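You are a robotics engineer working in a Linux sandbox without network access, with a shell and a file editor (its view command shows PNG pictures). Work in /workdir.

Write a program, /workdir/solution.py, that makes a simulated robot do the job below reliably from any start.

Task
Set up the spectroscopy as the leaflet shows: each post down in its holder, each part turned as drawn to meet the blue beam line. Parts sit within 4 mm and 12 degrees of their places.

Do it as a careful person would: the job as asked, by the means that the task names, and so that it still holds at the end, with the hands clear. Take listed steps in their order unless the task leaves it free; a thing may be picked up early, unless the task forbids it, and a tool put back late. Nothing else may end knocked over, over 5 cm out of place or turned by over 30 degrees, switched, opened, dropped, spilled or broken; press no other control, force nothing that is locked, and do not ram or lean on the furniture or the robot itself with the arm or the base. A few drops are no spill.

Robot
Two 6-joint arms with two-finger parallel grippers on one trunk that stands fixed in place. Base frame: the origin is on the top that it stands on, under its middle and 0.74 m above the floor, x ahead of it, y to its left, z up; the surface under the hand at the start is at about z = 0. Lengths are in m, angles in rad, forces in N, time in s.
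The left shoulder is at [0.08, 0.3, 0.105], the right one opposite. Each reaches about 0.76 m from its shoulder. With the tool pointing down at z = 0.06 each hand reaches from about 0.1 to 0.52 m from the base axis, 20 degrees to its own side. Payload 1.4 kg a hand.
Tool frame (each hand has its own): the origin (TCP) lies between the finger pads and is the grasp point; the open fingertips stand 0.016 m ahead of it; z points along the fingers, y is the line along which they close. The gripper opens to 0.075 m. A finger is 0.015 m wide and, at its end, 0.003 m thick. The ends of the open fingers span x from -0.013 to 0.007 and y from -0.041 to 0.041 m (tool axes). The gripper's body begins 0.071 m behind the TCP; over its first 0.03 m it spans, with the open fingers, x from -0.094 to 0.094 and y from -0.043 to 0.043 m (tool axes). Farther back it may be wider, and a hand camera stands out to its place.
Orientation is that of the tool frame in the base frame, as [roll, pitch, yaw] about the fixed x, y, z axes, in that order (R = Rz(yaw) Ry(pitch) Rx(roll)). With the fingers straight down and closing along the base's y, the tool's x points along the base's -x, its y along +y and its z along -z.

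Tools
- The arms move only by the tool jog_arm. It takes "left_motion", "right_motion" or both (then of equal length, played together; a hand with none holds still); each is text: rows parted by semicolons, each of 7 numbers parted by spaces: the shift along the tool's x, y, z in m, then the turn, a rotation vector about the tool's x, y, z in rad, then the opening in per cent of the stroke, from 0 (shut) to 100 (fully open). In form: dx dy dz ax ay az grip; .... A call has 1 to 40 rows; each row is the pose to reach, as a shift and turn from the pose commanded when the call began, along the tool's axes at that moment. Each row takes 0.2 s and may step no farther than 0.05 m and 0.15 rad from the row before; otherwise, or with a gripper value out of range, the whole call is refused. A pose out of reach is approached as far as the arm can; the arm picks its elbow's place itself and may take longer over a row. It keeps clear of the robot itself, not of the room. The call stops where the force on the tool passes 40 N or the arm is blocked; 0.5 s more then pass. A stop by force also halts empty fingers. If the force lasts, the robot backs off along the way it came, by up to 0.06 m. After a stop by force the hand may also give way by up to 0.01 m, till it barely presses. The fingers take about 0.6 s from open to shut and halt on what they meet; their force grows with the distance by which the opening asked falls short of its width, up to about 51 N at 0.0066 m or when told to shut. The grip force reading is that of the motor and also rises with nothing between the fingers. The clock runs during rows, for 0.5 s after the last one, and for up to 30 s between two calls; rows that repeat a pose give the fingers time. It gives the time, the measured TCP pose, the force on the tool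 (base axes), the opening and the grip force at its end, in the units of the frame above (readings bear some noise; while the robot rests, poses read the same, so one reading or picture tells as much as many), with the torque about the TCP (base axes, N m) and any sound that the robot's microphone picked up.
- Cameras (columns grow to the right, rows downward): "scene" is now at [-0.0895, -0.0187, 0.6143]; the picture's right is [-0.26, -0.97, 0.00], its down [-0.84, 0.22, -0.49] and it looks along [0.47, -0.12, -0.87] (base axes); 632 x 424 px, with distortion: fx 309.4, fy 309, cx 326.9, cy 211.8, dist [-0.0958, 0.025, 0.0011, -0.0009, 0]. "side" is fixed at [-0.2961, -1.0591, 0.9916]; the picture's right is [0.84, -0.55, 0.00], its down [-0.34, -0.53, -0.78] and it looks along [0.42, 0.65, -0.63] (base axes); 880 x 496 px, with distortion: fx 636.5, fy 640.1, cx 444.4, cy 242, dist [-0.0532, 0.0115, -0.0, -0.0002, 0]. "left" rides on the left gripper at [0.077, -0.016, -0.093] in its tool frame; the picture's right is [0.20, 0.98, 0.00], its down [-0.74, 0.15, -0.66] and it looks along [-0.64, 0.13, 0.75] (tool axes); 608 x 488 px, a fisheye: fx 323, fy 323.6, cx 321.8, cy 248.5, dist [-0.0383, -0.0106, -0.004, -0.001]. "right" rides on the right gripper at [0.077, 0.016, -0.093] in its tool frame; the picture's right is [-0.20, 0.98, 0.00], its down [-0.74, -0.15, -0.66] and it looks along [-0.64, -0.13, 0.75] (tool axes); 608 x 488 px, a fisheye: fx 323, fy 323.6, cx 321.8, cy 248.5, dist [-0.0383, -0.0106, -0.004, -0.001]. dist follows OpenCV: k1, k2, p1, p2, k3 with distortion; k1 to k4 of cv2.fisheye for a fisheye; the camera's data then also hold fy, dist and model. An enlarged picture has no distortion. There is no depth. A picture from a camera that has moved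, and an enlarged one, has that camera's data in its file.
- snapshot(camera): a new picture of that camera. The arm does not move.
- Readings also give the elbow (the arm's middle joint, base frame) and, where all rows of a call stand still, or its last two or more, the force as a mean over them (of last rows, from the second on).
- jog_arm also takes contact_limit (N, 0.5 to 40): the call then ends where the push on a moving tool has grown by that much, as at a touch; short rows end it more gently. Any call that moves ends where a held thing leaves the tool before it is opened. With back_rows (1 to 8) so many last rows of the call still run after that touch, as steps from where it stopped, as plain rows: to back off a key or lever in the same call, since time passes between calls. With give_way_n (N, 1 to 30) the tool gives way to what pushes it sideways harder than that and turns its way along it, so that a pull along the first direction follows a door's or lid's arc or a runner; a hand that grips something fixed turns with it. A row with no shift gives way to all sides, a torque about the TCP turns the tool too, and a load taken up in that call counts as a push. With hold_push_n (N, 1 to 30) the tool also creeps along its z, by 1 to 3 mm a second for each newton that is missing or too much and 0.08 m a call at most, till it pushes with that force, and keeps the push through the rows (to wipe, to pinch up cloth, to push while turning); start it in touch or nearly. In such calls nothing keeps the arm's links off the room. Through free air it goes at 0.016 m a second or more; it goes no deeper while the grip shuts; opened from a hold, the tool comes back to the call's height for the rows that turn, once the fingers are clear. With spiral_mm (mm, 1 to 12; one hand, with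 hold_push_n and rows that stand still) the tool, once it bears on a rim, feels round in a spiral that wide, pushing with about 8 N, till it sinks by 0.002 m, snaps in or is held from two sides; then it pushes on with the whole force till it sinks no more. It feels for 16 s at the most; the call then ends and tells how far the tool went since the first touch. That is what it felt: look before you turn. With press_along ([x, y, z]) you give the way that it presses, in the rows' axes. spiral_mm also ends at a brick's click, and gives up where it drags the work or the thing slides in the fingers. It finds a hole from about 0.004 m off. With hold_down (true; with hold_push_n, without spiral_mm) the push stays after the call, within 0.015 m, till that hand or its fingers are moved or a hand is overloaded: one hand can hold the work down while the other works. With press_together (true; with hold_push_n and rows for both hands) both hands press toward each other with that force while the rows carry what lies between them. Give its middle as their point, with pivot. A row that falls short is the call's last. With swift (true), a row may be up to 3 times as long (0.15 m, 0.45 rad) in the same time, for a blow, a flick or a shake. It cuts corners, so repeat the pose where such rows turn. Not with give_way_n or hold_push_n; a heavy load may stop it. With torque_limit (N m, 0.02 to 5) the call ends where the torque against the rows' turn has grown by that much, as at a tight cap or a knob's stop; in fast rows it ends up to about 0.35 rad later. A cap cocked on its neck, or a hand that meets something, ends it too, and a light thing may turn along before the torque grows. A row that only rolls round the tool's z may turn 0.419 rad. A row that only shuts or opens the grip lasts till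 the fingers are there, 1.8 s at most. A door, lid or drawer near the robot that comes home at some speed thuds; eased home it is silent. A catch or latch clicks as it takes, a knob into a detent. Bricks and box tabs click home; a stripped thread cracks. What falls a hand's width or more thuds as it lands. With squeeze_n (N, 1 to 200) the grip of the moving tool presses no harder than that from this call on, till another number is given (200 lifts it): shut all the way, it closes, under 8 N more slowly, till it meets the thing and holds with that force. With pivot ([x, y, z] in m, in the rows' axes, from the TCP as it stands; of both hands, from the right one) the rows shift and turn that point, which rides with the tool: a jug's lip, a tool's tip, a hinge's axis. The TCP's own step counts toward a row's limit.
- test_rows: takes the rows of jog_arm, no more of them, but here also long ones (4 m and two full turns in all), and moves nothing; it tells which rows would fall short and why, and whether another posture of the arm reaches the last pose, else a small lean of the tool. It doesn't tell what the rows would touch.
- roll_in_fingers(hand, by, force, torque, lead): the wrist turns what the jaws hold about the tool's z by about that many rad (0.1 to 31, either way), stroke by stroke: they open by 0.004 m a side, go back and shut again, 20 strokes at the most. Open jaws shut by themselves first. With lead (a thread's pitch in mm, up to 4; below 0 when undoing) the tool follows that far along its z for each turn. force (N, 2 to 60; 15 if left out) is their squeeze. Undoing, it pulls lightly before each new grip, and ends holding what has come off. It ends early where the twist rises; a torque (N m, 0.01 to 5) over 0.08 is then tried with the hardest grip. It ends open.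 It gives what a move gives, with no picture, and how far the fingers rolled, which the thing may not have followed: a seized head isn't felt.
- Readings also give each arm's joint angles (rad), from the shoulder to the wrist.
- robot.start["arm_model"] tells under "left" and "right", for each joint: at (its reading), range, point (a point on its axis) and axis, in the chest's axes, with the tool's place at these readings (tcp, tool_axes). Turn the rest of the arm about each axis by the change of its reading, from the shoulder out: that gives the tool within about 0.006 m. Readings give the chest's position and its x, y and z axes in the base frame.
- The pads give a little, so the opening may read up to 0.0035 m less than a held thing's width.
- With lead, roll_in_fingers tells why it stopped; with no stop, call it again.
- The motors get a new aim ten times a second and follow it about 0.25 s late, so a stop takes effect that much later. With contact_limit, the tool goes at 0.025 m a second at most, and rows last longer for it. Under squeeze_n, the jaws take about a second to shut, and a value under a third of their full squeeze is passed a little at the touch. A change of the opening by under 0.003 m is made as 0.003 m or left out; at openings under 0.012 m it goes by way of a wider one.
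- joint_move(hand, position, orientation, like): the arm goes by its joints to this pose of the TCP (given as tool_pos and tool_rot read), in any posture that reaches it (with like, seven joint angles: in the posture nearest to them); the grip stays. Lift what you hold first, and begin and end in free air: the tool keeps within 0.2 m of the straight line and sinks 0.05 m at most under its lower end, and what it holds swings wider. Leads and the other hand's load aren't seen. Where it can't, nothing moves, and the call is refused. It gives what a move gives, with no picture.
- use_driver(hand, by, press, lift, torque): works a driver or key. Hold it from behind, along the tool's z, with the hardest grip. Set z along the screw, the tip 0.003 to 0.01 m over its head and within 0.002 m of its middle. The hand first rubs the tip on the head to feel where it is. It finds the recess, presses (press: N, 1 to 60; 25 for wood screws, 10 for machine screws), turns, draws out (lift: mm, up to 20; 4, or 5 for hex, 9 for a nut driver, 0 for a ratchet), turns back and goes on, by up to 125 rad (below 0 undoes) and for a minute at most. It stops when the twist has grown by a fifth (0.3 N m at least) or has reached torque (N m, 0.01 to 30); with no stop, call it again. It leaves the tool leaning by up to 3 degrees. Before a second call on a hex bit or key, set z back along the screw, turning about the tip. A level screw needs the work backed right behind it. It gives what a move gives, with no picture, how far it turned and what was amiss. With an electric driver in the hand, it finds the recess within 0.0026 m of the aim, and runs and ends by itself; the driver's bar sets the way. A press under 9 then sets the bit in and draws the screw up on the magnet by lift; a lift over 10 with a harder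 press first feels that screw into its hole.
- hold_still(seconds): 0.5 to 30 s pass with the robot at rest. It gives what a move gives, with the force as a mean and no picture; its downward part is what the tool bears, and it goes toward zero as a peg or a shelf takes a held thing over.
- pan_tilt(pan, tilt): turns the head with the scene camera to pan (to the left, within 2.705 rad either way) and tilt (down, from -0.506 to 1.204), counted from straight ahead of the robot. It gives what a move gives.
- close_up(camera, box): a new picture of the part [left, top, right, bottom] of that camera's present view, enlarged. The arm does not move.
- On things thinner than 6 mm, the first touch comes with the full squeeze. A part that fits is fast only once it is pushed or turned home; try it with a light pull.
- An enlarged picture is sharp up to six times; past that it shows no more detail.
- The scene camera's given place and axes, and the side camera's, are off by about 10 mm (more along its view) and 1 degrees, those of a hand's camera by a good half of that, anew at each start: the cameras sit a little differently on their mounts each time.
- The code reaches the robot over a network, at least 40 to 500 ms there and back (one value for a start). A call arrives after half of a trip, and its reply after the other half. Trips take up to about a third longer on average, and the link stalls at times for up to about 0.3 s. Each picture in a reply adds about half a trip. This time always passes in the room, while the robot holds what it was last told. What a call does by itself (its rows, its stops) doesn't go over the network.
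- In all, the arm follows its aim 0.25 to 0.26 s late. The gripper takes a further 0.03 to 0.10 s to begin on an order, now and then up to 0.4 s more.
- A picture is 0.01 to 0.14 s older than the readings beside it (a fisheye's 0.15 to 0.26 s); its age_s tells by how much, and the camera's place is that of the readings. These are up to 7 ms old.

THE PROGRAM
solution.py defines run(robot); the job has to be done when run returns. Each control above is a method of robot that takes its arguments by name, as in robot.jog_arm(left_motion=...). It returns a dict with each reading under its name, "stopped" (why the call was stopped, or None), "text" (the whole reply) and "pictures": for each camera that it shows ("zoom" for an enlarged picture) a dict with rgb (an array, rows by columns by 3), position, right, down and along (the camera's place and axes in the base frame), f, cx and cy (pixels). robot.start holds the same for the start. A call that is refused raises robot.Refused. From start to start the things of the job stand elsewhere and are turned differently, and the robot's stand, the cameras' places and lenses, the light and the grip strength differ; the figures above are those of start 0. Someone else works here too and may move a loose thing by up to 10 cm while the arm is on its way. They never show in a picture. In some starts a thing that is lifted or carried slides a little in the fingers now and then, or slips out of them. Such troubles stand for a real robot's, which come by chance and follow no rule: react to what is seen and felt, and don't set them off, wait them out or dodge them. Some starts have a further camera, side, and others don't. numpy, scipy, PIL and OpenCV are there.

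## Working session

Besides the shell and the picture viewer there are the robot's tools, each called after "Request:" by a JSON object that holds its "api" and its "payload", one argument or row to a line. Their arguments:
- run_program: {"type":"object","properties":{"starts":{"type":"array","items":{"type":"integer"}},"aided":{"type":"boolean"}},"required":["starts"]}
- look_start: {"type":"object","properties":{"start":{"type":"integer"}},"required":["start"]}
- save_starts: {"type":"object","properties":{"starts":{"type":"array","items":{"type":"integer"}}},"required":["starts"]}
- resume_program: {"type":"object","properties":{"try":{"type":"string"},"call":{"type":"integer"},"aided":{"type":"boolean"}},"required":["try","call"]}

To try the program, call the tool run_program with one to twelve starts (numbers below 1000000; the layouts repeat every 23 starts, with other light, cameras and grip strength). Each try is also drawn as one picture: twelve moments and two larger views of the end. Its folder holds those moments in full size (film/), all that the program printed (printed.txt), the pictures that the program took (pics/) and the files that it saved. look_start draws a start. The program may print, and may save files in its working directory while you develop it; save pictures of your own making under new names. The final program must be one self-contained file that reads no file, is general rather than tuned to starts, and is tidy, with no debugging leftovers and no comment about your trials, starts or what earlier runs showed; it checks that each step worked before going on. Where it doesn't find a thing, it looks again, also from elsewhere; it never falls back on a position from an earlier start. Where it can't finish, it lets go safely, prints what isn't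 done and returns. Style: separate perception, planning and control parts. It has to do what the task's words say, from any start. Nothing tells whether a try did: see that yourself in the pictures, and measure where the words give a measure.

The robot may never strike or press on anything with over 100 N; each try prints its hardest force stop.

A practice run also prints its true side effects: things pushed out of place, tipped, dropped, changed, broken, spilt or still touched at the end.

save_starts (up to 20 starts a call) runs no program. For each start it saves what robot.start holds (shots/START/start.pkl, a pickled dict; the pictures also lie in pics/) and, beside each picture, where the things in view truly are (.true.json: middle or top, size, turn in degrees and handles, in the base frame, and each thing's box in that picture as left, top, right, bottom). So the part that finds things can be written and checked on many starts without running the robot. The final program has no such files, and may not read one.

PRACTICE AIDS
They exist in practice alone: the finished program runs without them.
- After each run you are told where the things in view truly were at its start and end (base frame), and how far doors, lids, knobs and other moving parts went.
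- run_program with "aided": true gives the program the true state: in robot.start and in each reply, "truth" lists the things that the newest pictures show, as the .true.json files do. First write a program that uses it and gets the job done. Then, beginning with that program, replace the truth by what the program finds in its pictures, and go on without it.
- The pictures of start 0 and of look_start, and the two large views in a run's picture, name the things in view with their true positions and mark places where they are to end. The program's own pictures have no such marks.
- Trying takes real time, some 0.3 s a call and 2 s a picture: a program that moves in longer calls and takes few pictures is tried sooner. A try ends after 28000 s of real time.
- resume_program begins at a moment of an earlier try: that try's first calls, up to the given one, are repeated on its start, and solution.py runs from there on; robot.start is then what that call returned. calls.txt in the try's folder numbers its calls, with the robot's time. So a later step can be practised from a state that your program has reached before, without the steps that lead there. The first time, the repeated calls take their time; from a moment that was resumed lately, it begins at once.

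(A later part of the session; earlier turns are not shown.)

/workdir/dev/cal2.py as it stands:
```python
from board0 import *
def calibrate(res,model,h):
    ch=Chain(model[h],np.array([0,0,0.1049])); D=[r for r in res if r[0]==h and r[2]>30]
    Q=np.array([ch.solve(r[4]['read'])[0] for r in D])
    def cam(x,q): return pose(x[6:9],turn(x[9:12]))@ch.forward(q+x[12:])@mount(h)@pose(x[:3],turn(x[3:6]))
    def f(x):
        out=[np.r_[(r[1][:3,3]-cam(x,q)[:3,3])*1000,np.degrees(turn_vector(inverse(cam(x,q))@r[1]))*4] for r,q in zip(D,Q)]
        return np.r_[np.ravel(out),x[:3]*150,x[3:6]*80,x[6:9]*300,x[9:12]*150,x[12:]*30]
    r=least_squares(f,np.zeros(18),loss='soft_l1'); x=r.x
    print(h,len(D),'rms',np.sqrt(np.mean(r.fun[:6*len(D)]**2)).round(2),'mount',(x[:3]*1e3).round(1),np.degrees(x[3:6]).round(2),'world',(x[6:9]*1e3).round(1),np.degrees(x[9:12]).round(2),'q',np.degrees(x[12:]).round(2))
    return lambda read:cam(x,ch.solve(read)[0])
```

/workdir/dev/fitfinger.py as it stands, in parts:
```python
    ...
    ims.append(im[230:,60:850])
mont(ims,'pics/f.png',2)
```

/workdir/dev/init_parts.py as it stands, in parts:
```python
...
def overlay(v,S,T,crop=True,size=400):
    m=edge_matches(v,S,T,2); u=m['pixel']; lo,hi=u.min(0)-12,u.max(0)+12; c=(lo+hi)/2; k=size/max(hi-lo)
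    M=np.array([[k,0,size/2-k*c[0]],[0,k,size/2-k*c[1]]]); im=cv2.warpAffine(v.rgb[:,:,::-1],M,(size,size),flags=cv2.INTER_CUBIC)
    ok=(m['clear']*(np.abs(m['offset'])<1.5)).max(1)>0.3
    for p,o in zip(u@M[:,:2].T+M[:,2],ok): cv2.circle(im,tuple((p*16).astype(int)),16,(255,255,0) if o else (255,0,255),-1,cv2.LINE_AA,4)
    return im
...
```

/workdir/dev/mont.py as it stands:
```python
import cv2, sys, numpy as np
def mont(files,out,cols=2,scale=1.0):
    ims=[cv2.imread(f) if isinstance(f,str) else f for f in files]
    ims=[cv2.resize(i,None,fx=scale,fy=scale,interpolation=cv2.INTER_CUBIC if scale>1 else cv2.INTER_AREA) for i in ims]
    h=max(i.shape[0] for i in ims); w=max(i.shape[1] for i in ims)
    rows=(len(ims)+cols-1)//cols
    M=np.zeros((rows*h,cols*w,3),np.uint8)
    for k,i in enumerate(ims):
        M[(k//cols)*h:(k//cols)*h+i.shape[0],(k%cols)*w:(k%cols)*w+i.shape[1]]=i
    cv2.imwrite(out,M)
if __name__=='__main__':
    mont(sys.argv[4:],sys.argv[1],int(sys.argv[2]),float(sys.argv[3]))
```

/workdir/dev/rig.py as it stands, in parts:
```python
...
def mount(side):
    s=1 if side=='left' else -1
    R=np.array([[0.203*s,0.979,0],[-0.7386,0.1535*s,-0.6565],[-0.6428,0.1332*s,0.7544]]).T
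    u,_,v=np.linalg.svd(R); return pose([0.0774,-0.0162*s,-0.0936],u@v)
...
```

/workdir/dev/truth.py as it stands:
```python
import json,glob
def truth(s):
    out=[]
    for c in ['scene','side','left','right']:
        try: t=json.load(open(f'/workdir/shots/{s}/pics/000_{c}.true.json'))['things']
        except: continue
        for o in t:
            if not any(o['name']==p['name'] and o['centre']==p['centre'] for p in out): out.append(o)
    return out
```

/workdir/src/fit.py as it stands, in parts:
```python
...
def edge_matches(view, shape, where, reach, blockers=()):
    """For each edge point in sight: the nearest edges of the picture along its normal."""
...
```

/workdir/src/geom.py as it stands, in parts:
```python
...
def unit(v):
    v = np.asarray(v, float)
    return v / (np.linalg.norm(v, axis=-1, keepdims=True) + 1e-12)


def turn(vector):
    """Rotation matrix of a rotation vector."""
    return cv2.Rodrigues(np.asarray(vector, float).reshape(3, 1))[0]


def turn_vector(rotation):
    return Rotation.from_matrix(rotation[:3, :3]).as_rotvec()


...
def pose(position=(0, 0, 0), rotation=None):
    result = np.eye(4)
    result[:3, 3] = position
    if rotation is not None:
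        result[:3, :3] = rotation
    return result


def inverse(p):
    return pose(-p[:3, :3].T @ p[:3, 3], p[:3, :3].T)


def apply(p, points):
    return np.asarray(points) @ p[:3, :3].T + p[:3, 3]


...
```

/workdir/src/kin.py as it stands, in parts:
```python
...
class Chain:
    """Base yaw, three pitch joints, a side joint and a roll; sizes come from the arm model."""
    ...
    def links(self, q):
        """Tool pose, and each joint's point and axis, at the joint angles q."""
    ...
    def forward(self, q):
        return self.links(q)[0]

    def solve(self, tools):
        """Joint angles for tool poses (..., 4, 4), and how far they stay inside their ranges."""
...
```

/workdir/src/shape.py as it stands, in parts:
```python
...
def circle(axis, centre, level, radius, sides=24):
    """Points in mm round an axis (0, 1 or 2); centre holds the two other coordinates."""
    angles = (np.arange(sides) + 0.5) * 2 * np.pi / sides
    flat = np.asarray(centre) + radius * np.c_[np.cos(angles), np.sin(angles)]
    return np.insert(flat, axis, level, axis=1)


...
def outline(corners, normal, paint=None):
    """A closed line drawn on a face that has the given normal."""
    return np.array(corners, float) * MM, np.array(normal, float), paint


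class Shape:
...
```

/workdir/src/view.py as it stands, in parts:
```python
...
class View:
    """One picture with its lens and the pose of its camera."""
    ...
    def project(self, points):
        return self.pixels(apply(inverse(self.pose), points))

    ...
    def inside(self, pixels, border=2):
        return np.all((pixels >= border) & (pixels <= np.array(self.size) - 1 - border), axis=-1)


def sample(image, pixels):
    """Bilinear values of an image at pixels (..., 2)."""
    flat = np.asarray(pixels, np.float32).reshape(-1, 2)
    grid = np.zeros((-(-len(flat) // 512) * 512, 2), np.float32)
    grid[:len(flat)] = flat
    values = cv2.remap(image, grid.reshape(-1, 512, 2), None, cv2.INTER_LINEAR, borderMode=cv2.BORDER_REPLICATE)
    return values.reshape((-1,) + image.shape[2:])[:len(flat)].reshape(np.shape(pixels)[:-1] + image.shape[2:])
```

```bash
cd /workdir; export OMP_NUM_THREADS=1; cat runs/009_start3/printed.txt | head; cat > /tmp/a.py <<'E'
import sys,pickle; sys.path[:0]=['/workdir/dev','/workdir/src']
from rig import *
np.set_printoptions(precision=2,suppress=True,linewidth=170)
L=pickle.load(open('runs/009_start3/z.pkl','rb'))
st=pickle.load(open('shots/3/start.pkl','rb')); ch=Chain(st['arm_model']['left'],np.array(st['chest position']))
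def torque(ch,q):
    T,P,A=ch.links(q); tau=np.zeros(6)
    ms=[(1,1.4,(P[1]+P[2])/2),(2,1.0,(P[2]+P[3])/2),(3,0.45,apply(T,[-.044,0,-.19])),(5,0.4,apply(T,[-.044,0,-.15])),(5,0.6,apply(T,[-.04,0,-.09]))]
    for j in range(6):
        for k,m,c in ms:
            if k>=j: tau[j]+=np.dot(A[j],np.cross(c-P[j],[0,0,-9.81*m]))
    return tau
for i,(t,c,r,q,f,tm) in enumerate(L):
    if np.abs(c-r).max()>0.03: print(i,t,c,r,ch.forward(r)[:3,3],apply(ch.forward(r),mount('left')[:3,3]),f)
for tag in('near','far'):
    I=[i for i in range(27,len(L)) if L[i][0]==tag and np.abs(L[i][1]-L[i][2]).max()<0.03]
    E=np.array([L[i][1]-L[i][2] for i in I])*1e3; S=np.array([np.tanh((L[i][1]-L[i-1][1])/0.02) for i in I]); Tq=np.array([torque(ch,L[i][1]) for i in I])
    for j in range(6):
        A=np.c_[np.ones(len(I)),S[:,j],Tq[:,j],S[:,j]*np.abs(Tq[:,j])]; x=np.linalg.lstsq(A,E[:,j],rcond=None)[0]; x2=np.linalg.lstsq(A[:,:2],E[:,j],rcond=None)[0]
        print(tag,j,x,(E[:,j]-A@x).std().round(1),x2,(E[:,j]-A[:,:2]@x2).std().round(1),Tq[:,j].mean().round(1))
print(ch.limits)
E
python /tmp/a.py; sed -n 30,40p runs/009_start3/calls.txt | cut -c1-200
```

```text
33 far [-1.24  0.29  1.2   0.37  1.71  1.06] [-1.2   0.24  1.23  0.53  1.6   1.  ] [0.28 0.78 0.32] [0.32 0.67 0.34] [-1.0, -13.8, -2.0]
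34 again [-1.24  0.29  1.2   0.37  1.71  1.06] [-1.2   0.24  1.23  0.53  1.6   1.  ] [0.28 0.78 0.32] [0.32 0.67 0.33] [-1.7, -13.4, -1.1]
35 near [-1.27  0.32  1.23  0.34  1.67  1.09] [-1.21  0.25  1.23  0.53  1.56  1.02] [0.28 0.78 0.32] [0.32 0.67 0.34] [0.7, -26.4, 0.0]
57 far [-0.2   0.25  0.7   0.86  1.23 -1.1 ] [-0.2   0.23  0.74  0.84  1.24 -1.09] [0.53 0.38 0.48] [0.44 0.45 0.44] [-1.2, 0.8, -2.1]
58 again [-0.2   0.25  0.7   0.86  1.23 -1.1 ] [-0.2   0.23  0.74  0.84  1.24 -1.09] [0.53 0.38 0.48] [0.44 0.45 0.44] [-0.5, -0.9, -2.1]
near 0 [0.76 4.39 0.   0.  ] 5.0 [0.76 4.39] 5.0 0.0
near 1 [1.91 5.66 0.1  1.19] 5.1 [ 3.23 11.65] 5.6 5.0
near 2 [-17.31 -13.05   1.89   3.91] 7.0 [-7.37  6.08] 7.6 4.8
near 3 [ 5.61 11.49 -1.75 -2.65] 5.5 [3.64 8.52] 5.5 1.1
near 4 [ 0.39  7.19 11.58 16.3 ] 5.4 [0.66 7.99] 5.5 0.0
near 5 [  -1.52    9.52   32.3  -165.51] 4.2 [-1.13  7.23] 4.3 0.0
far 0 [0.37 3.26 0.   0.  ] 4.4 [0.37 3.26] 4.4 0.0
far 1 [-1.5   4.58  0.19  1.03] 3.6 [0.06 9.73] 4.3 4.9
far 2 [ -8.27 -11.25   0.94   3.32] 6.9 [-1.97  5.23] 7.2 4.8
far 3 [ 0.46  8.96  0.62 -0.12] 6.4 [1.17 8.77] 6.4 1.1
far 4 [ 1.35  3.68 53.81 76.62] 3.2 [1.81 6.94] 4.9 0.0
far 5 [ -0.11   6.45 -80.8   26.02] 3.5 [-0.25  7.33] 3.6 0.0
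[[-2.58  3.02]
 [-1.54  2.06]
 [ 0.03  3.05]
 [-1.54  1.54]
 [ 0.03  3.11]
 [-2.06  2.06]]
30 41.3 s jog_arm
31 42.2 s jog_arm
32 43.3 s jog_arm
33 46.1 s jog_arm
34 47.1 s jog_arm
35 48.3 s jog_arm
36 51.2 s jog_arm
37 52.2 s jog_arm
38 53.3 s jog_arm
39 57.9 s jog_arm
40 58.8 s jog_arm
```

```bash
cd /workdir; export OMP_NUM_THREADS=1; cat > /tmp/a.py <<'E'
import sys,pickle; sys.path[:0]=['/workdir/dev','/workdir/src']
from rig import *
np.set_printoptions(precision=1,suppress=True,linewidth=170)
L=pickle.load(open('runs/009_start3/z.pkl','rb'))
st=pickle.load(open('shots/3/start.pkl','rb')); ch=Chain(st['arm_model']['left'],np.array(st['chest position']))
for t,c,r,q,f,tm in L[:27]:
    A,B=ch.forward(c),ch.forward(r); print(t,(B[:3,3]-A[:3,3])*1e3,turn_vector(B@inverse(A))*1e3,(c-r)*1e3,(q-r)*1e3)
E
python /tmp/a.py
```

```text
go [-1.5 -2.1  1.9] [ 7.8 -1.8 -6.5] [ -1.6  17.1 -16.8   7.   -1.3   5.9] [-0.6  0.1 -1.8  2.  -0.3 -0.1]
same [-1.4 -2.   1.9] [ 7.8 -1.8 -6.5] [ -1.6  16.4 -15.9   6.7  -1.3   5.9] [-0.6 -0.6 -0.9  1.7 -0.3 -0.1]
same [-1.4 -2.   1.9] [ 7.8 -1.8 -6.5] [ -1.6  16.4 -15.9   6.7  -1.3   5.9] [-0.6 -0.6 -0.9  1.7 -0.3 -0.1]
step [-0.6 -1.2  2.8] [10.1 -4.8 -8.7] [ -1.4  14.2 -10.1   6.8   0.4   7.7] [ 0.6  0.2  0.9  0.8  0.4 -0.3]
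step [-0.7 -0.4  3.3] [11.5 -7.4 -6.9] [ 0.5 14.  -8.1  7.7  1.4  7.4] [-0.5  0.  -0.1  0.7 -0.6  0.4]
step [-0.6  0.7  5.1] [ 17.  -13.1  -4.4] [ 2.4 16.2 -5.4 10.7  2.1  6.5] [-0.6 -0.8 -0.4  0.7 -0.9 -0.5]
step [-0.8  0.8  5.3] [ 13.  -15.2  -3.3] [ 4.9 14.3 -1.5  6.9  6.4  6.3] [-1.1 -0.7  0.5  0.9  0.4  0.3]
step [-0.6  1.1  4.7] [ 10.7 -15.6  -6.9] [ 5.9 11.6  0.1  6.5  9.4 10.2] [-0.1  1.6 -1.9  2.5 -0.6  0.2]
step [0.1 2.1 6. ] [ 16.8 -19.1  -2.3] [ 5.1 12.5  3.2  9.6  6.3  5.6] [ 0.1  0.5 -1.8  1.6  1.3 -1.4]
step [0.  1.9 5.1] [ 13.8 -13.9  -0.4] [4.  8.2 6.7 4.6 3.2 3.6] [ 0.  -0.8 -0.3 -0.4 -0.8 -0.4]
step [0.  2.7 5.4] [ 14.  -17.9  -2.8] [6.7 8.3 7.6 6.4 7.5 7.5] [-1.3 -1.7  0.6 -0.6 -0.5 -0.5]
step [0.5 2.7 6. ] [ 18.1 -18.5  -1.6] [ 4.7 10.5  6.8  8.6  4.3  5.3] [-0.3 -1.5  1.8 -0.4 -0.7  0.3]
step [0.  2.  5.1] [ 17.5 -16.9  -5.5] [ 4.1 14.2 -1.9 12.3  4.3  8.8] [ 1.1  0.2  0.1  1.3 -1.7 -0.2]
step [0.3 2.9 6.1] [ 16.7 -22.7  -0.4] [ 7.2 12.6  4.5 10.6  8.3  5.5] [ 0.2 -2.4  2.5 -1.4 -1.7 -0.5]
step [-0.5  0.1  2.8] [  4.1 -10.3  -2.5] [ 3.4  8.8 -2.   3.2  6.6  4.2] [ 0.4 -0.2 -0.   0.2  0.6  0.2]
step [-0.8 -1.2  0.4] [-2.3 -1.   0.5] [ 0.6  5.  -5.2 -0.9  2.1 -0.6] [-0.4  0.  -1.2  0.1 -0.9 -0.6]
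step [-1.  -1.4 -2. ] [-5.1  4.3  2.9] [ -0.5   2.9 -11.4   1.7  -1.1  -3.3] [ 0.5  1.9 -3.4  3.7 -0.1  0.7]
step [-1.1 -2.6 -4.5] [-13.4  12.3  -1.7] [ -2.5  -2.4 -12.9  -2.9  -1.   -0.6] [-0.5  0.6 -2.9  1.1 -0.   0.4]
step [-1.1 -2.8 -6.4] [-17.4  17.9   1.8] [ -3.9  -6.2 -14.5  -4.2  -4.3  -4.6] [ 0.1  0.8 -1.5  1.8  0.7  0.4]
step [-0.5 -1.9 -6.6] [-17.3  16.    6.7] [ -3.   -9.1 -11.1  -3.4  -4.5  -8.7] [ 0.  -0.1 -1.1 -0.4  1.5 -1.7]
step [-0.2 -1.4 -6.7] [-16.   21.    1.9] [ -4.7 -14.   -4.   -7.7  -8.   -4.1] [ 0.3 -1.  -1.  -0.7 -0.   1.9]
step [ 0.4 -0.9 -7.3] [-14.2  18.2   5.7] [ -5.1 -12.9  -8.2  -1.6  -8.6  -8.3] [-0.1  1.1 -1.2  1.4  1.4  1.7]
step [ 0.6 -0.6 -7.1] [-13.6  24.4   4.4] [ -7.1 -18.5   1.2  -8.7 -13.8  -7. ] [ 0.9 -2.5  4.2 -1.7  0.2 -0. ]
step [ 0.4 -0.6 -6.9] [-13.6  18.1   1.7] [ -4.5 -13.5  -5.6  -2.9  -7.6  -3.7] [ 0.5  1.5 -2.6  3.1  0.4 -1.7]
step [ 0.4 -0.6 -7.4] [-12.1  17.3   5.2] [ -4.8 -10.2 -12.5   2.4  -9.4  -6.9] [ 0.2  1.8 -3.5  3.4 -1.4 -0.9]
step [-0.1 -0.7 -8.9] [-15.8  24.2   0.5] [ -5.2 -14.7 -10.9  -1.8 -10.8  -1.6] [ 0.8  1.3 -1.9  1.2  0.2  0.4]
still [-0.3 -0.4 -8.3] [-15.7  22.1   1.8] [ -3.7 -14.5  -8.9  -2.6  -9.2  -2. ] [ 0.3  1.5 -0.9  0.4  1.8  0. ]
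```

```bash
cd /workdir; export OMP_NUM_THREADS=1; cat > /tmp/a.py <<'E'
import sys,pickle; sys.path[:0]=['/workdir/dev','/workdir/src']
from cal2 import *
np.set_printoptions(precision=2,suppress=True,linewidth=170)
for run in('007_start22','008_start11'):
    out,T0,model=pickle.load(open(f'runs/{run}/z.pkl','rb')); res,_=pickle.load(open(f'runs/{run}/cal.pkl','rb'))
    for h in('left','right'):
        ch=Chain(model[h],np.array([0,0,0.1049]))
        P=[(p,o) for n,p,o in out if n==h]; M=[inverse(o['read'])@View(p).stated for p,o in P]
        print(np.std([m[:3,3] for m in M],0)*1e3,np.degrees(np.std([turn_vector(inverse(mount(h))@m) for m in M],0)),np.mean([m[:3,3] for m in M],0)*1e3)
        D=[(inverse(o['read'])@ch.forward(o['q'])) for p,o in P]; print('  fk(q)-read',np.std([m[:3,3] for m in D],0)*1e3,np.degrees(np.std([turn_vector(m) for m in D],0)))
        D=[(inverse(View(p).stated@inverse(mount(h)))@ch.forward(o['q'])) for p,o in P]; print('  fk(q)-cam',np.std([m[:3,3] for m in D],0)*1e3,np.degrees(np.std([turn_vector(m) for m in D],0)))
        R=[r for r in res if r[0]==h]
        calibrate(R,model,h)
        look={tuple(o['q']):p for p,o in P}
        calibrate([(*r[:4],dict(read=View(look[tuple(r[4]['q'])]).stated@inverse(mount(h)))) for r in R],model,h)
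        calibrate([(*r[:4],dict(read=ch.forward(r[4]['q']))) for r in R],model,h)
E
python /tmp/a.py
```

```text
[0.77 0.53 0.37] [0.05 0.04 0.05] [ 77.44 -16.31 -93.75]
  fk(q)-read [0.27 0.25 0.23] [0.05 0.05 0.06]
  fk(q)-cam [0.64 0.58 0.39] [0.05 0.05 0.06]
left 24 rms 0.51 mount [5.9 3.4 1. ] [-0.69 -0.13 -0.05] world [ 2.4 -3.1 -9.9] [ 0.34 -0.63 -0.16] q [-0.32 -0.05  0.38  0.84  1.09 -1.39]
left 24 rms 0.48 mount [6.  3.5 0.8] [-0.68 -0.13 -0.06] world [ 3.  -3.3 -9.8] [ 0.29 -0.68 -0.18] q [-0.46  0.02  0.41  0.81  1.03 -1.35]
left 24 rms 0.53 mount [5.9 3.4 0.9] [-0.7  -0.11 -0.03] world [ 2.2 -3.4 -9.4] [ 0.25 -0.64 -0.16] q [-0.35  0.04  0.37  0.84  1.1  -1.41]
[0.57 0.53 0.37] [0.05 0.06 0.04] [ 77.55  16.28 -93.9 ]
  fk(q)-read [0.26 0.2  0.26] [0.06 0.05 0.06]
  fk(q)-cam [0.65 0.51 0.44] [0.05 0.07 0.05]
right 23 rms 0.62 mount [  2.2  -2.  -13.2] [-0.21 -0.43 -0.11] world [  9.8  -8.4 -10.7] [-0.54 -1.26  0.18] q [-0.08  0.63  0.62  1.   -2.16  3.05]
right 23 rms 0.59 mount [  2.3  -1.9 -13.3] [-0.2  -0.42 -0.1 ] world [ 10.8  -8.7 -11.2] [-0.53 -1.25  0.19] q [-0.04  0.65  0.52  1.1  -2.18  3.01]
right 23 rms 0.65 mount [  2.   -2.  -13.3] [-0.22 -0.43 -0.1 ] world [  9.7  -7.5 -10.7] [-0.41 -1.26  0.18] q [-0.09  0.65  0.56  1.15 -2.12  3.02]
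[0.13 0.36 0.22] [0.04 0.05 0.04] [ 78.09 -15.98 -93.67]
  fk(q)-read [0.37 0.18 0.28] [0.06 0.08 0.04]
  fk(q)-cam [0.42 0.31 0.32] [0.04 0.06 0.05]
left 10 rms 0.61 mount [ 3.  -2.5  4.5] [-0.22 -0.17 -0.25] world [-1.7  1.5 -3.8] [ 0.24 -1.02  0.15] q [-0.34  0.76  0.39 -1.14 -1.2   0.02]
left 10 rms 0.63 mount [ 2.9 -2.4  4.7] [-0.22 -0.15 -0.23] world [-1.2  1.7 -4.1] [ 0.27 -0.97  0.12] q [-0.35  0.74  0.3  -1.04 -1.25  0.04]
left 10 rms 0.61 mount [ 3.1 -2.6  4.7] [-0.28 -0.14 -0.23] world [-1.7  1.5 -3.9] [ 0.23 -0.97  0.15] q [-0.32  0.74  0.28 -1.07 -1.23  0.03]
[0.54 0.43 0.27] [0.04 0.05 0.04] [ 77.74  15.8  -93.52]
  fk(q)-read [0.15 0.24 0.24] [0.03 0.06 0.07]
  fk(q)-cam [0.58 0.34 0.25] [0.05 0.06 0.05]
right 10 rms 0.47 mount [ 1.  2. -5.] [-0.42 -0.06 -0.14] world [-0.9 -1.3 -3.4] [-0.29 -0.54 -0.07] q [ 0.21  0.41  0.47 -0.89  0.08 -0.29]
right 10 rms 0.47 mount [ 1.1  2.2 -5.1] [-0.42 -0.05 -0.12] world [-0.5 -1.2 -3.6] [-0.24 -0.51 -0.04] q [ 0.17  0.38  0.45 -0.81  0.09 -0.24]
right 10 rms 0.41 mount [ 1.   2.  -4.8] [-0.46 -0.06 -0.14] world [-0.7 -0.9 -3.5] [-0.23 -0.6  -0.05] q [ 0.19  0.44  0.4  -0.78  0.08 -0.28]
```

```bash
cd /workdir; export OMP_NUM_THREADS=1 OPENBLAS_NUM_THREADS=1
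cat > dev/fithold.py <<'E'
import sys,pickle; sys.path[:0]=['/workdir/dev','/workdir/src']
from init_parts import *
np.set_printoptions(precision=2,suppress=True,linewidth=170)
V=[]
for run in('007_start22','008_start11'):
    out,T0,model=pickle.load(open(f'runs/{run}/z.pkl','rb')); res,_=pickle.load(open(f'runs/{run}/cal.pkl','rb'))
    b=[o for o in T0 if 'board' in o['name']][0]; B=pose([*b['centre'][:2],0],turn(Z*np.radians(b['yaw'])))
    look={tuple(o['q']):p for n,p,o in out if n in('left','right')}
    for r in res:
        if r[0] in('left','right') and r[2]>40 and r[3]<0.25: v=View(look[tuple(r[4]['q'])]); v.pose=inverse(B)@r[1]; V.append(v)
print(len(V))
def model(p): return Shape([rod(2,(0,0),(19,p[2]),p[3],'black',sides=48)],[outline(circle(2,(0,0),p[2],p[4],48),Z)],spacing=1.5*MM)
ims=[]
for h in HOLD:
    p=np.r_[h/MM,56,12.5,8.2]
    for reach in (6,4,3,2,2,2):
        S=model(p); T=pose([p[0]*MM,p[1]*MM,0]); H=np.eye(5)*.1; g=np.zeros(5)
        for v in V:
            m=edge_matches(v,S,T,reach)
            if len(m['number'])<20: continue
            e=S.edge[m['number']]; pts=apply(T,e); u=v.project(pts); J=np.stack([((v.project(pts+1e-4*a)-u)*m['normal']).sum(1)/0.1 for a in np.eye(3)],1)
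            rad=(J[:,:2]*unit(e[:,:2])).sum(1); outer=np.linalg.norm(e[:,:2],axis=1)>0.0105; top=e[:,2]>(p[2]-.01)*MM
            Jk=np.c_[J[:,:2],J[:,2]*top,rad*outer,rad*~outer]
            vote=(m['clear']*(.15+m['strong'])*np.exp(-.5*(m['offset']/(reach/2))**2))**2; tot=vote.sum(1)+1e-12; r=(vote*m['offset']).sum(1)/tot; W=m['weight']*np.sqrt(tot)/(np.sqrt(tot)+.15)*(e[:,2]>0.0195)
            H+=Jk.T@(Jk*W[:,None]); g+=Jk.T@(W*r)
        p=p+np.linalg.solve(H,g)
    print(p)
    v=min([v for v in V if v.inside(v.project(apply(T,S.corners)),20).all()],key=lambda v:np.linalg.norm(v.pose[:3,3]-T[:3,3])); ims.append(overlay(v,S,T,size=300))
mont(ims,'pics/f.png',5)
E
python dev/fithold.py
```

```text
67Traceback (most recent call last):
  File "/workdir/dev/fithold.py", line 19, in <module>
    m=edge_matches(v,S,T,reach)
  File "/workdir/src/fit.py", line 39, in edge_matches
    profile = across(sample(view.tensor, spots), normal[:, :1], normal[:, 1:])
                     ~~~~~~^^^^^^^^^^^^^^^^^^^^
  File "/workdir/src/view.py", line 69, in sample
    values = cv2.remap(image, grid.reshape(-1, 512, 2), None, cv2.INTER_LINEAR, borderMode=cv2.BORDER_REPLICATE)
cv2.error: OpenCV(4.12.0) /io/opencv/modules/imgproc/src/imgwarp.cpp:1703: error: (-215:Assertion failed) !_map1.empty() in function 'remap'
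```

View /workdir/pics/f.png

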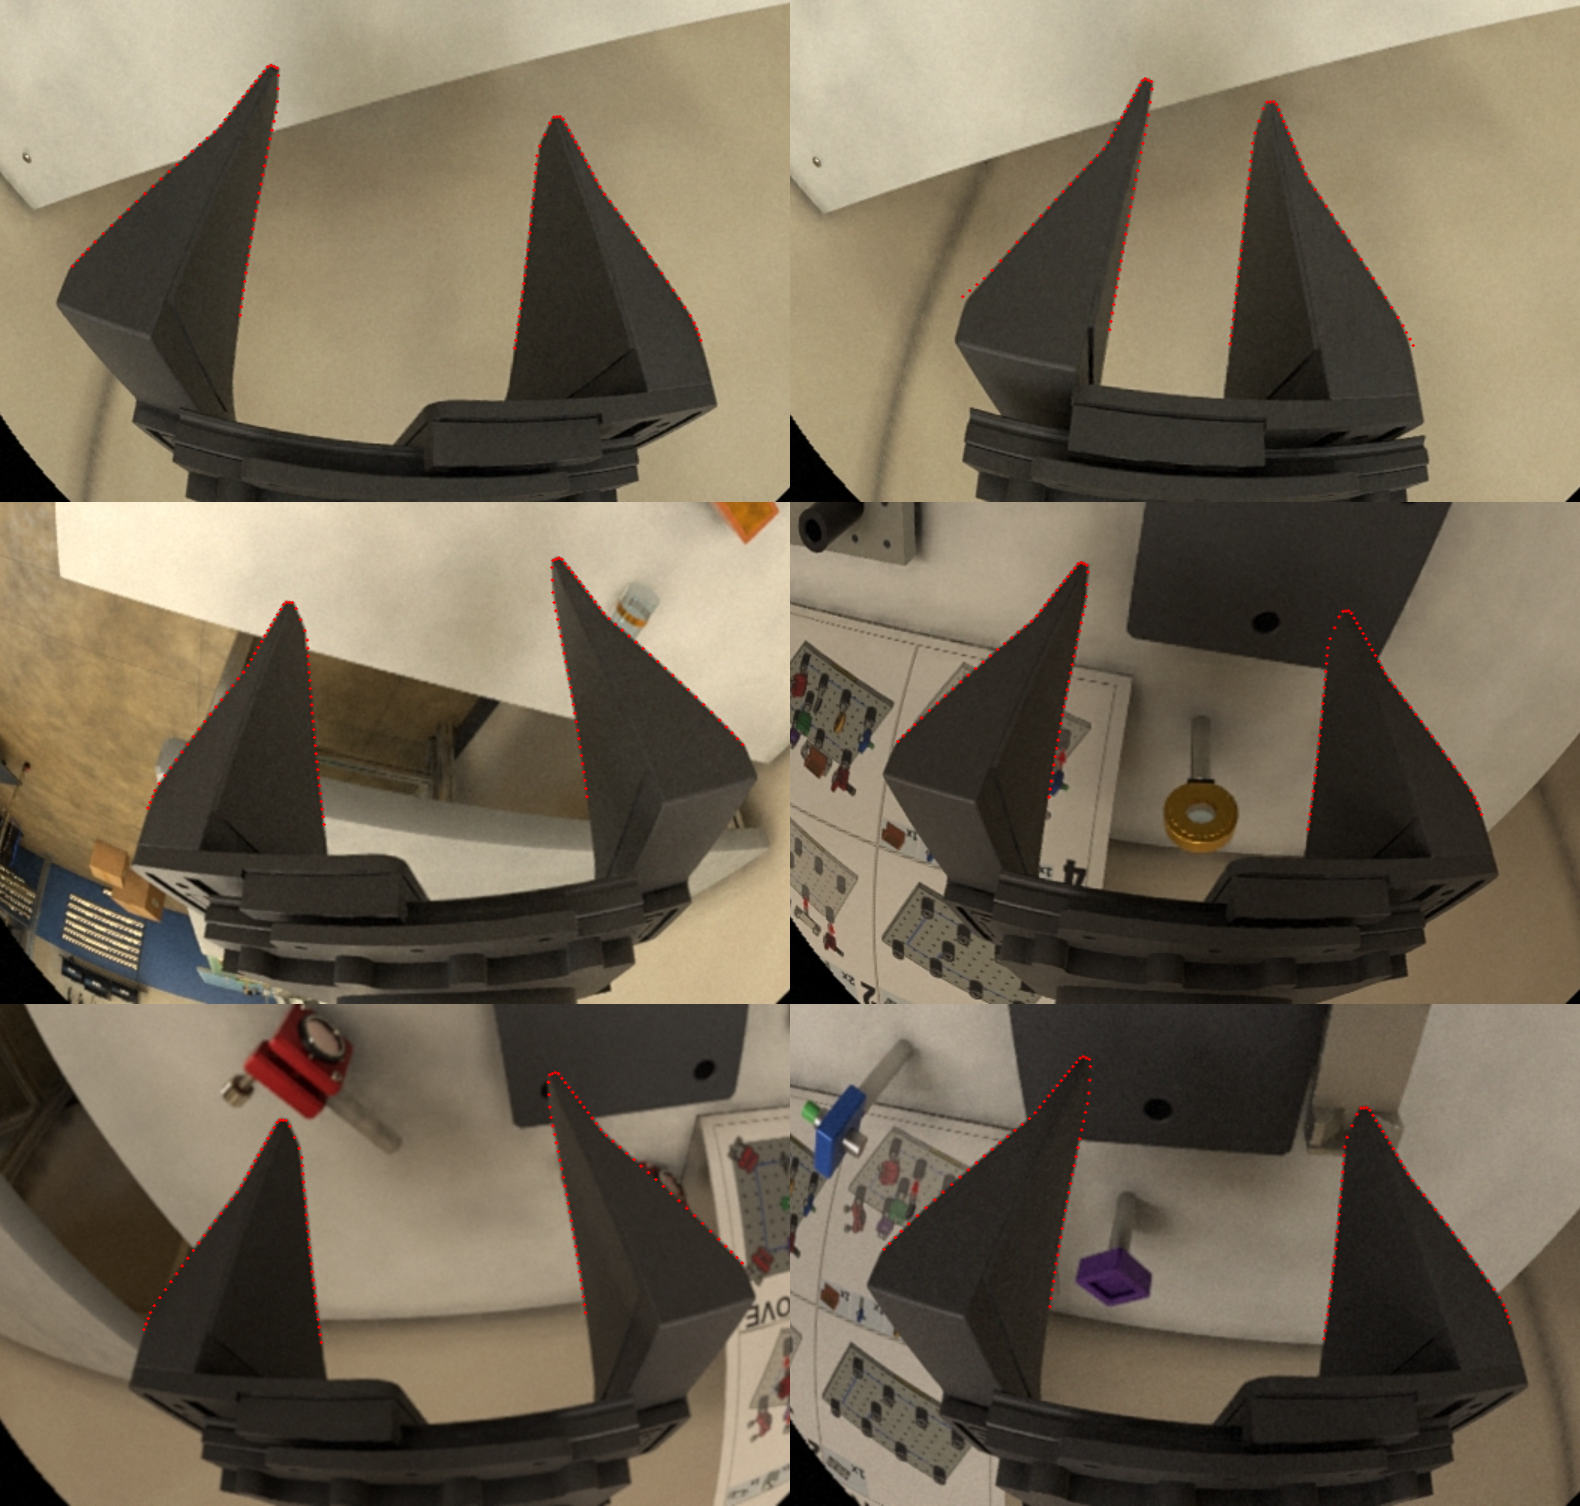

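```bash
cd /workdir; export OMP_NUM_THREADS=1 OPENBLAS_NUM_THREADS=1; sed -i 's|grid = np.zeros((-(-len(flat) // 512) \* 512, 2), np.float32)|grid = np.zeros(((len(flat) // 512 + 1) * 512, 2), np.float32)|' src/view.py; python dev/fithold.py
```

```text
67
[-127.92   71.83   51.66   11.93    6.55]
[-42.07  72.04  51.48  12.01   6.63]
[41.79 72.06 51.71 11.98  6.48]
[120.89  88.27  52.87  11.53   7.19]
[41.9   0.07 51.33 11.98  6.46]
[121.11 -87.94  52.23  11.56   6.66]
[ 37.99 -71.84  51.68  11.88   6.5 ]
[-37.96 -71.9   51.48  11.97   6.53]
[-114.88  -72.01   51.37   12.      6.5 ]
```

View /workdir/pics/f.png

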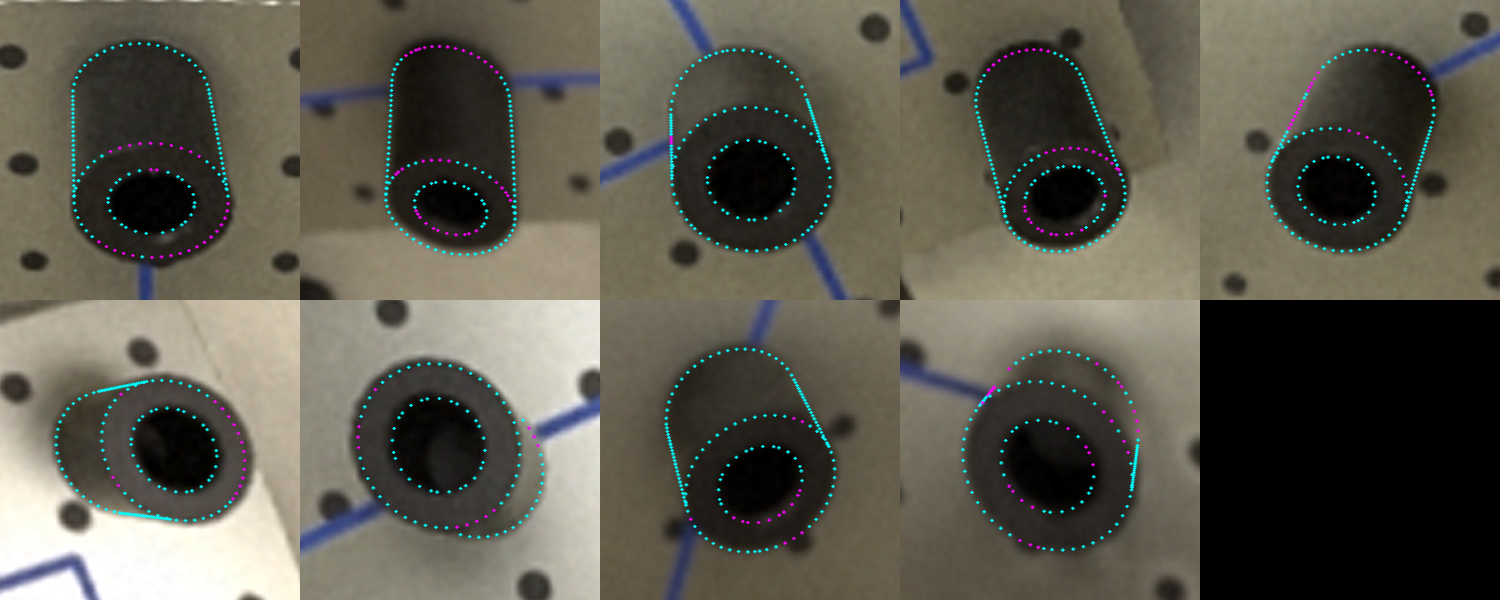

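View /workdir/runs/003_start2/board.png

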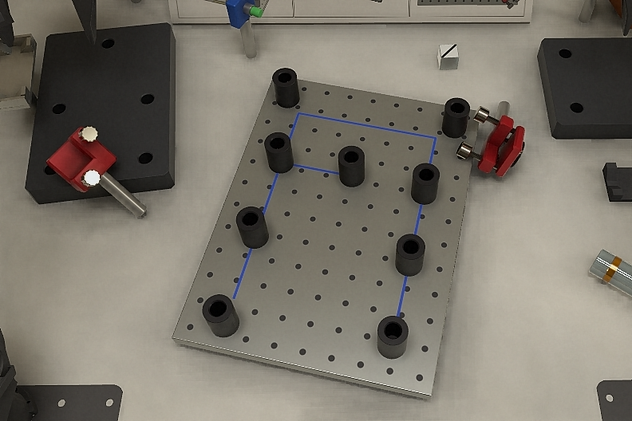

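```bash
cd /workdir; export OMP_NUM_THREADS=1 OPENBLAS_NUM_THREADS=1; python - <<'E'
s=open('dev/fithold.py').read()
s=s.replace("[outline(circle(2,(0,0),p[2],p[4],48),Z)]","[outline(circle(2,(0,0),p[2]+.001,p[4],48),Z)]")
s=s.replace("p=np.r_[h/MM,56,12.5,8.2]","p=np.r_[h/MM,53.5,12,6.6,51.5]").replace("np.eye(5)*.1; g=np.zeros(5)","np.eye(6)*.1; g=np.zeros(6)")
s=s.replace("S=model(p); T=","S=model(p); inner=np.linalg.norm(S.edge[:,:2],axis=1)<.009; S.edge[inner,2]=p[5]*MM; S.hides=lambda p,e:np.zeros(len(p),bool); T=")
s=s.replace("J[:,2]*top,rad*outer,rad*~outer]","J[:,2]*top,rad*outer,rad*~outer,J[:,2]*~outer]").replace("(6,4,3,2,2,2)","(3,3,2,2,2)")
s=s.replace("*(e[:,2]>0.0195)","*(e[:,2]>0.0195)*np.where(outer,m['contour'],((v.pose[:3,3]-pts)[:,:2]*e[:,:2]).sum(1)<0)")
s+='''
for v in V: v.__dict__.pop('tensor',None)
rows=[]
for v in V:
  g=np.log(v.rgb.astype(np.float32).mean(2)+8)
  for ax,sg,L,W in((0,1,150,112.5),(0,-1,150,112.5),(1,1,112.5,150),(1,-1,112.5,150)):
    if sg*v.pose[ax,3]<(L+50)*MM: continue
    z=np.arange(-12,26,.25); t=np.arange(-W+10,W-10,4.); P=np.zeros((len(z),len(t),3)); P[...,ax]=sg*L; P[...,1-ax]=t; P[...,2]=z[:,None]; u=v.project(P*MM); ok=v.inside(u,40).all(0)
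    if ok.sum()>15: rows.append(np.abs(np.median(np.gradient(sample(g,u)[:,ok],axis=0),axis=1)))
print(len(rows)); print(np.c_[z,np.mean(rows,0)*100][::4].T)
'''
open('dev/fithold.py','w').write(s)
E
python dev/fithold.py
```

```text
67
[-127.96   71.83   51.83   11.85    6.78   50.44]
[-42.07  72.04  51.45  11.96   6.91  49.58]
[41.83 72.05 51.81 11.9   6.77 49.59]
[120.93  88.22  52.11  11.59   6.77  49.5 ]
[41.94  0.05 51.43 11.91  6.78 49.43]
[121.14 -88.    51.59  11.58   6.64  50.67]
[ 38.01 -71.9   51.6   11.84   6.69  49.75]
[-37.93 -71.94  51.66  11.89   6.79  49.75]
[-114.86  -72.     51.63   11.92    6.61   50.64]
10
[[-12.   -11.   -10.    -9.    -8.    -7.    -6.    -5.    -4.    -3.    -2.    -1.     0.     1.     2.     3.     4.     5.     6.     7.     8.     9.    10.
   11.    12.    13.    14.    15.    16.    17.    18.    19.    20.    21.    22.    23.    24.    25.  ]
 [  0.28   0.3    0.33   0.32   0.33   0.32   0.32   0.32   0.31   0.28   0.26   0.26   0.19   0.22   0.22   0.25   0.35   0.48   0.56   0.44   0.35   0.23   0.19
    0.21   0.28   0.34   0.38   0.38   0.44   0.67   0.89   0.96   0.74   0.63   0.46   0.28   0.18   0.11]]
```

```bash
cd /workdir; export OMP_NUM_THREADS=1
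cat > /tmp/a.py <<'E'
import sys,pickle; sys.path[:0]=['/workdir/dev','/workdir/src']
from truth import truth
from mont import mont
import os,numpy as np
for s in range(23):
    T=truth(s); print(s,' | '.join('%s %s %s %s'%(o['name'].split()[-1][:5],[round(1000*c) for c in o['centre'][:2]],[round(1000*c) for c in o['size']] if 'leaf' in o['name'] or 'stand' in o['name'] else '',round(o['yaw'])) for o in T if any(w in o['name'] for w in('leaf','board','stand','rest'))))
F=[f'shots/{s}/pics/000_side.png' for s in range(23) if os.path.exists(f'shots/{s}/pics/000_side.png')]
mont(F[:12],'pics/f.png',3,0.62)
E
python /tmp/a.py
```

```text
0 bread [283, -108]  12 | stand [375, 135] [136, 206, 26] -90 | rest [290, -425]  -90 | stand [408, -417] [132, 120, 26] -90
1 bread [303, 34]  177 | stand [375, 335] [136, 206, 26] -90 | stand [423, -203] [132, 120, 26] -89 | rest [290, -225]  -90
2 bread [249, 17]  -13 | stand [383, 267] [136, 206, 26] -82 | stand [408, -267] [132, 120, 26] -90 | rest [290, -275]  -90
3 bread [258, -31]  -6 | stand [408, -317] [132, 120, 26] -90 | stand [375, 235] [136, 206, 26] -90 | rest [290, -325]  -90
4 bread [333, 228]  -95 | leafl [620, 262] [420, 193, 265] -91 | stand [375, 535] [136, 206, 26] -90 | stand [407, -17] [132, 120, 26] -90
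5 bread [282, 63]  -171 | stand [375, 335] [136, 206, 26] -90 | stand [408, -217] [132, 120, 26] -90 | rest [255, -208]  -88
6 bread [330, -140]  -90 | stand [375, 135] [136, 206, 26] -90 | rest [290, -425]  -90 | stand [408, -417] [132, 120, 26] -90
7 bread [330, 260]  -90 | leafl [616, 303] [420, 193, 265] -94 | stand [375, 535] [136, 206, 26] -90 | stand [401, -17] [132, 120, 26] -86
8 bread [266, 57]  178 | stand [375, 285] [136, 206, 26] -90 | stand [405, -248] [132, 120, 26] -90 | rest [290, -275]  -90
9 bread [294, -148]  -81 | stand [375, 135] [136, 206, 26] -90 | rest [290, -425]  -90 | stand [408, -417] [132, 120, 26] -90
10 bread [249, 89]  -169 | stand [375, 335] [136, 206, 26] -90 | stand [408, -217] [132, 120, 26] -90 | rest [290, -225]  -90
11 bread [296, -33]  -3 | stand [375, 235] [136, 206, 26] -90 | rest [290, -325]  -90 | stand [408, -317] [132, 120, 26] -90
12 bread [330, -40]  -90 | stand [375, 235] [136, 206, 26] -90 | rest [290, -325]  -90 | stand [408, -317] [132, 120, 26] -90
13 bread [310, -243]  -92 | leafl [611, -201] [420, 193, 265] -95 | stand [408, -517] [132, 120, 26] -90 | stand [375, 35] [136, 206, 26] -90
14 bread [243, 77]  -91 | stand [375, 335] [136, 206, 26] -90 | stand [408, -217] [132, 120, 26] -90 | rest [290, -225]  -90
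15 bread [307, 77]  -91 | stand [371, 328] [136, 206, 26] -89 | stand [408, -217] [132, 120, 26] -90 | rest [296, -217]  -116
16 bread [265, 141]  177 | stand [375, 435] [136, 206, 26] -90 | stand [408, -117] [132, 120, 26] -90 | rest [290, -125]  -90
17 bread [303, -183]  6 | leafl [611, -328] [420, 193, 265] -95 | stand [408, -517] [132, 120, 26] -90 | rest [290, -525]  -90
18 bread [372, 256]  -90 | leafl [619, 288] [420, 193, 265] -91 | stand [375, 535] [136, 206, 26] -90 | stand [408, -17] [132, 120, 26] -90
19 bread [265, -86]  -89 | stand [358, -368] [132, 120, 26] -90 | stand [325, 185] [136, 206, 26] -90 | rest [240, -375]  -90
20 bread [304, 150]  -129 | stand [408, -117] [132, 120, 26] -90 | stand [375, 435] [136, 206, 26] -90 | rest [290, -125]  -90
21 bread [253, -109]  -88 | stand [325, 185] [136, 206, 26] -90 | rest [240, -375]  -90 | stand [352, -349] [132, 120, 26] -93
22 bread [257, 19]  1 | stand [375, 235] [136, 206, 26] -90 | rest [290, -325]  -90 | stand [408, -317] [132, 120, 26] -90
```

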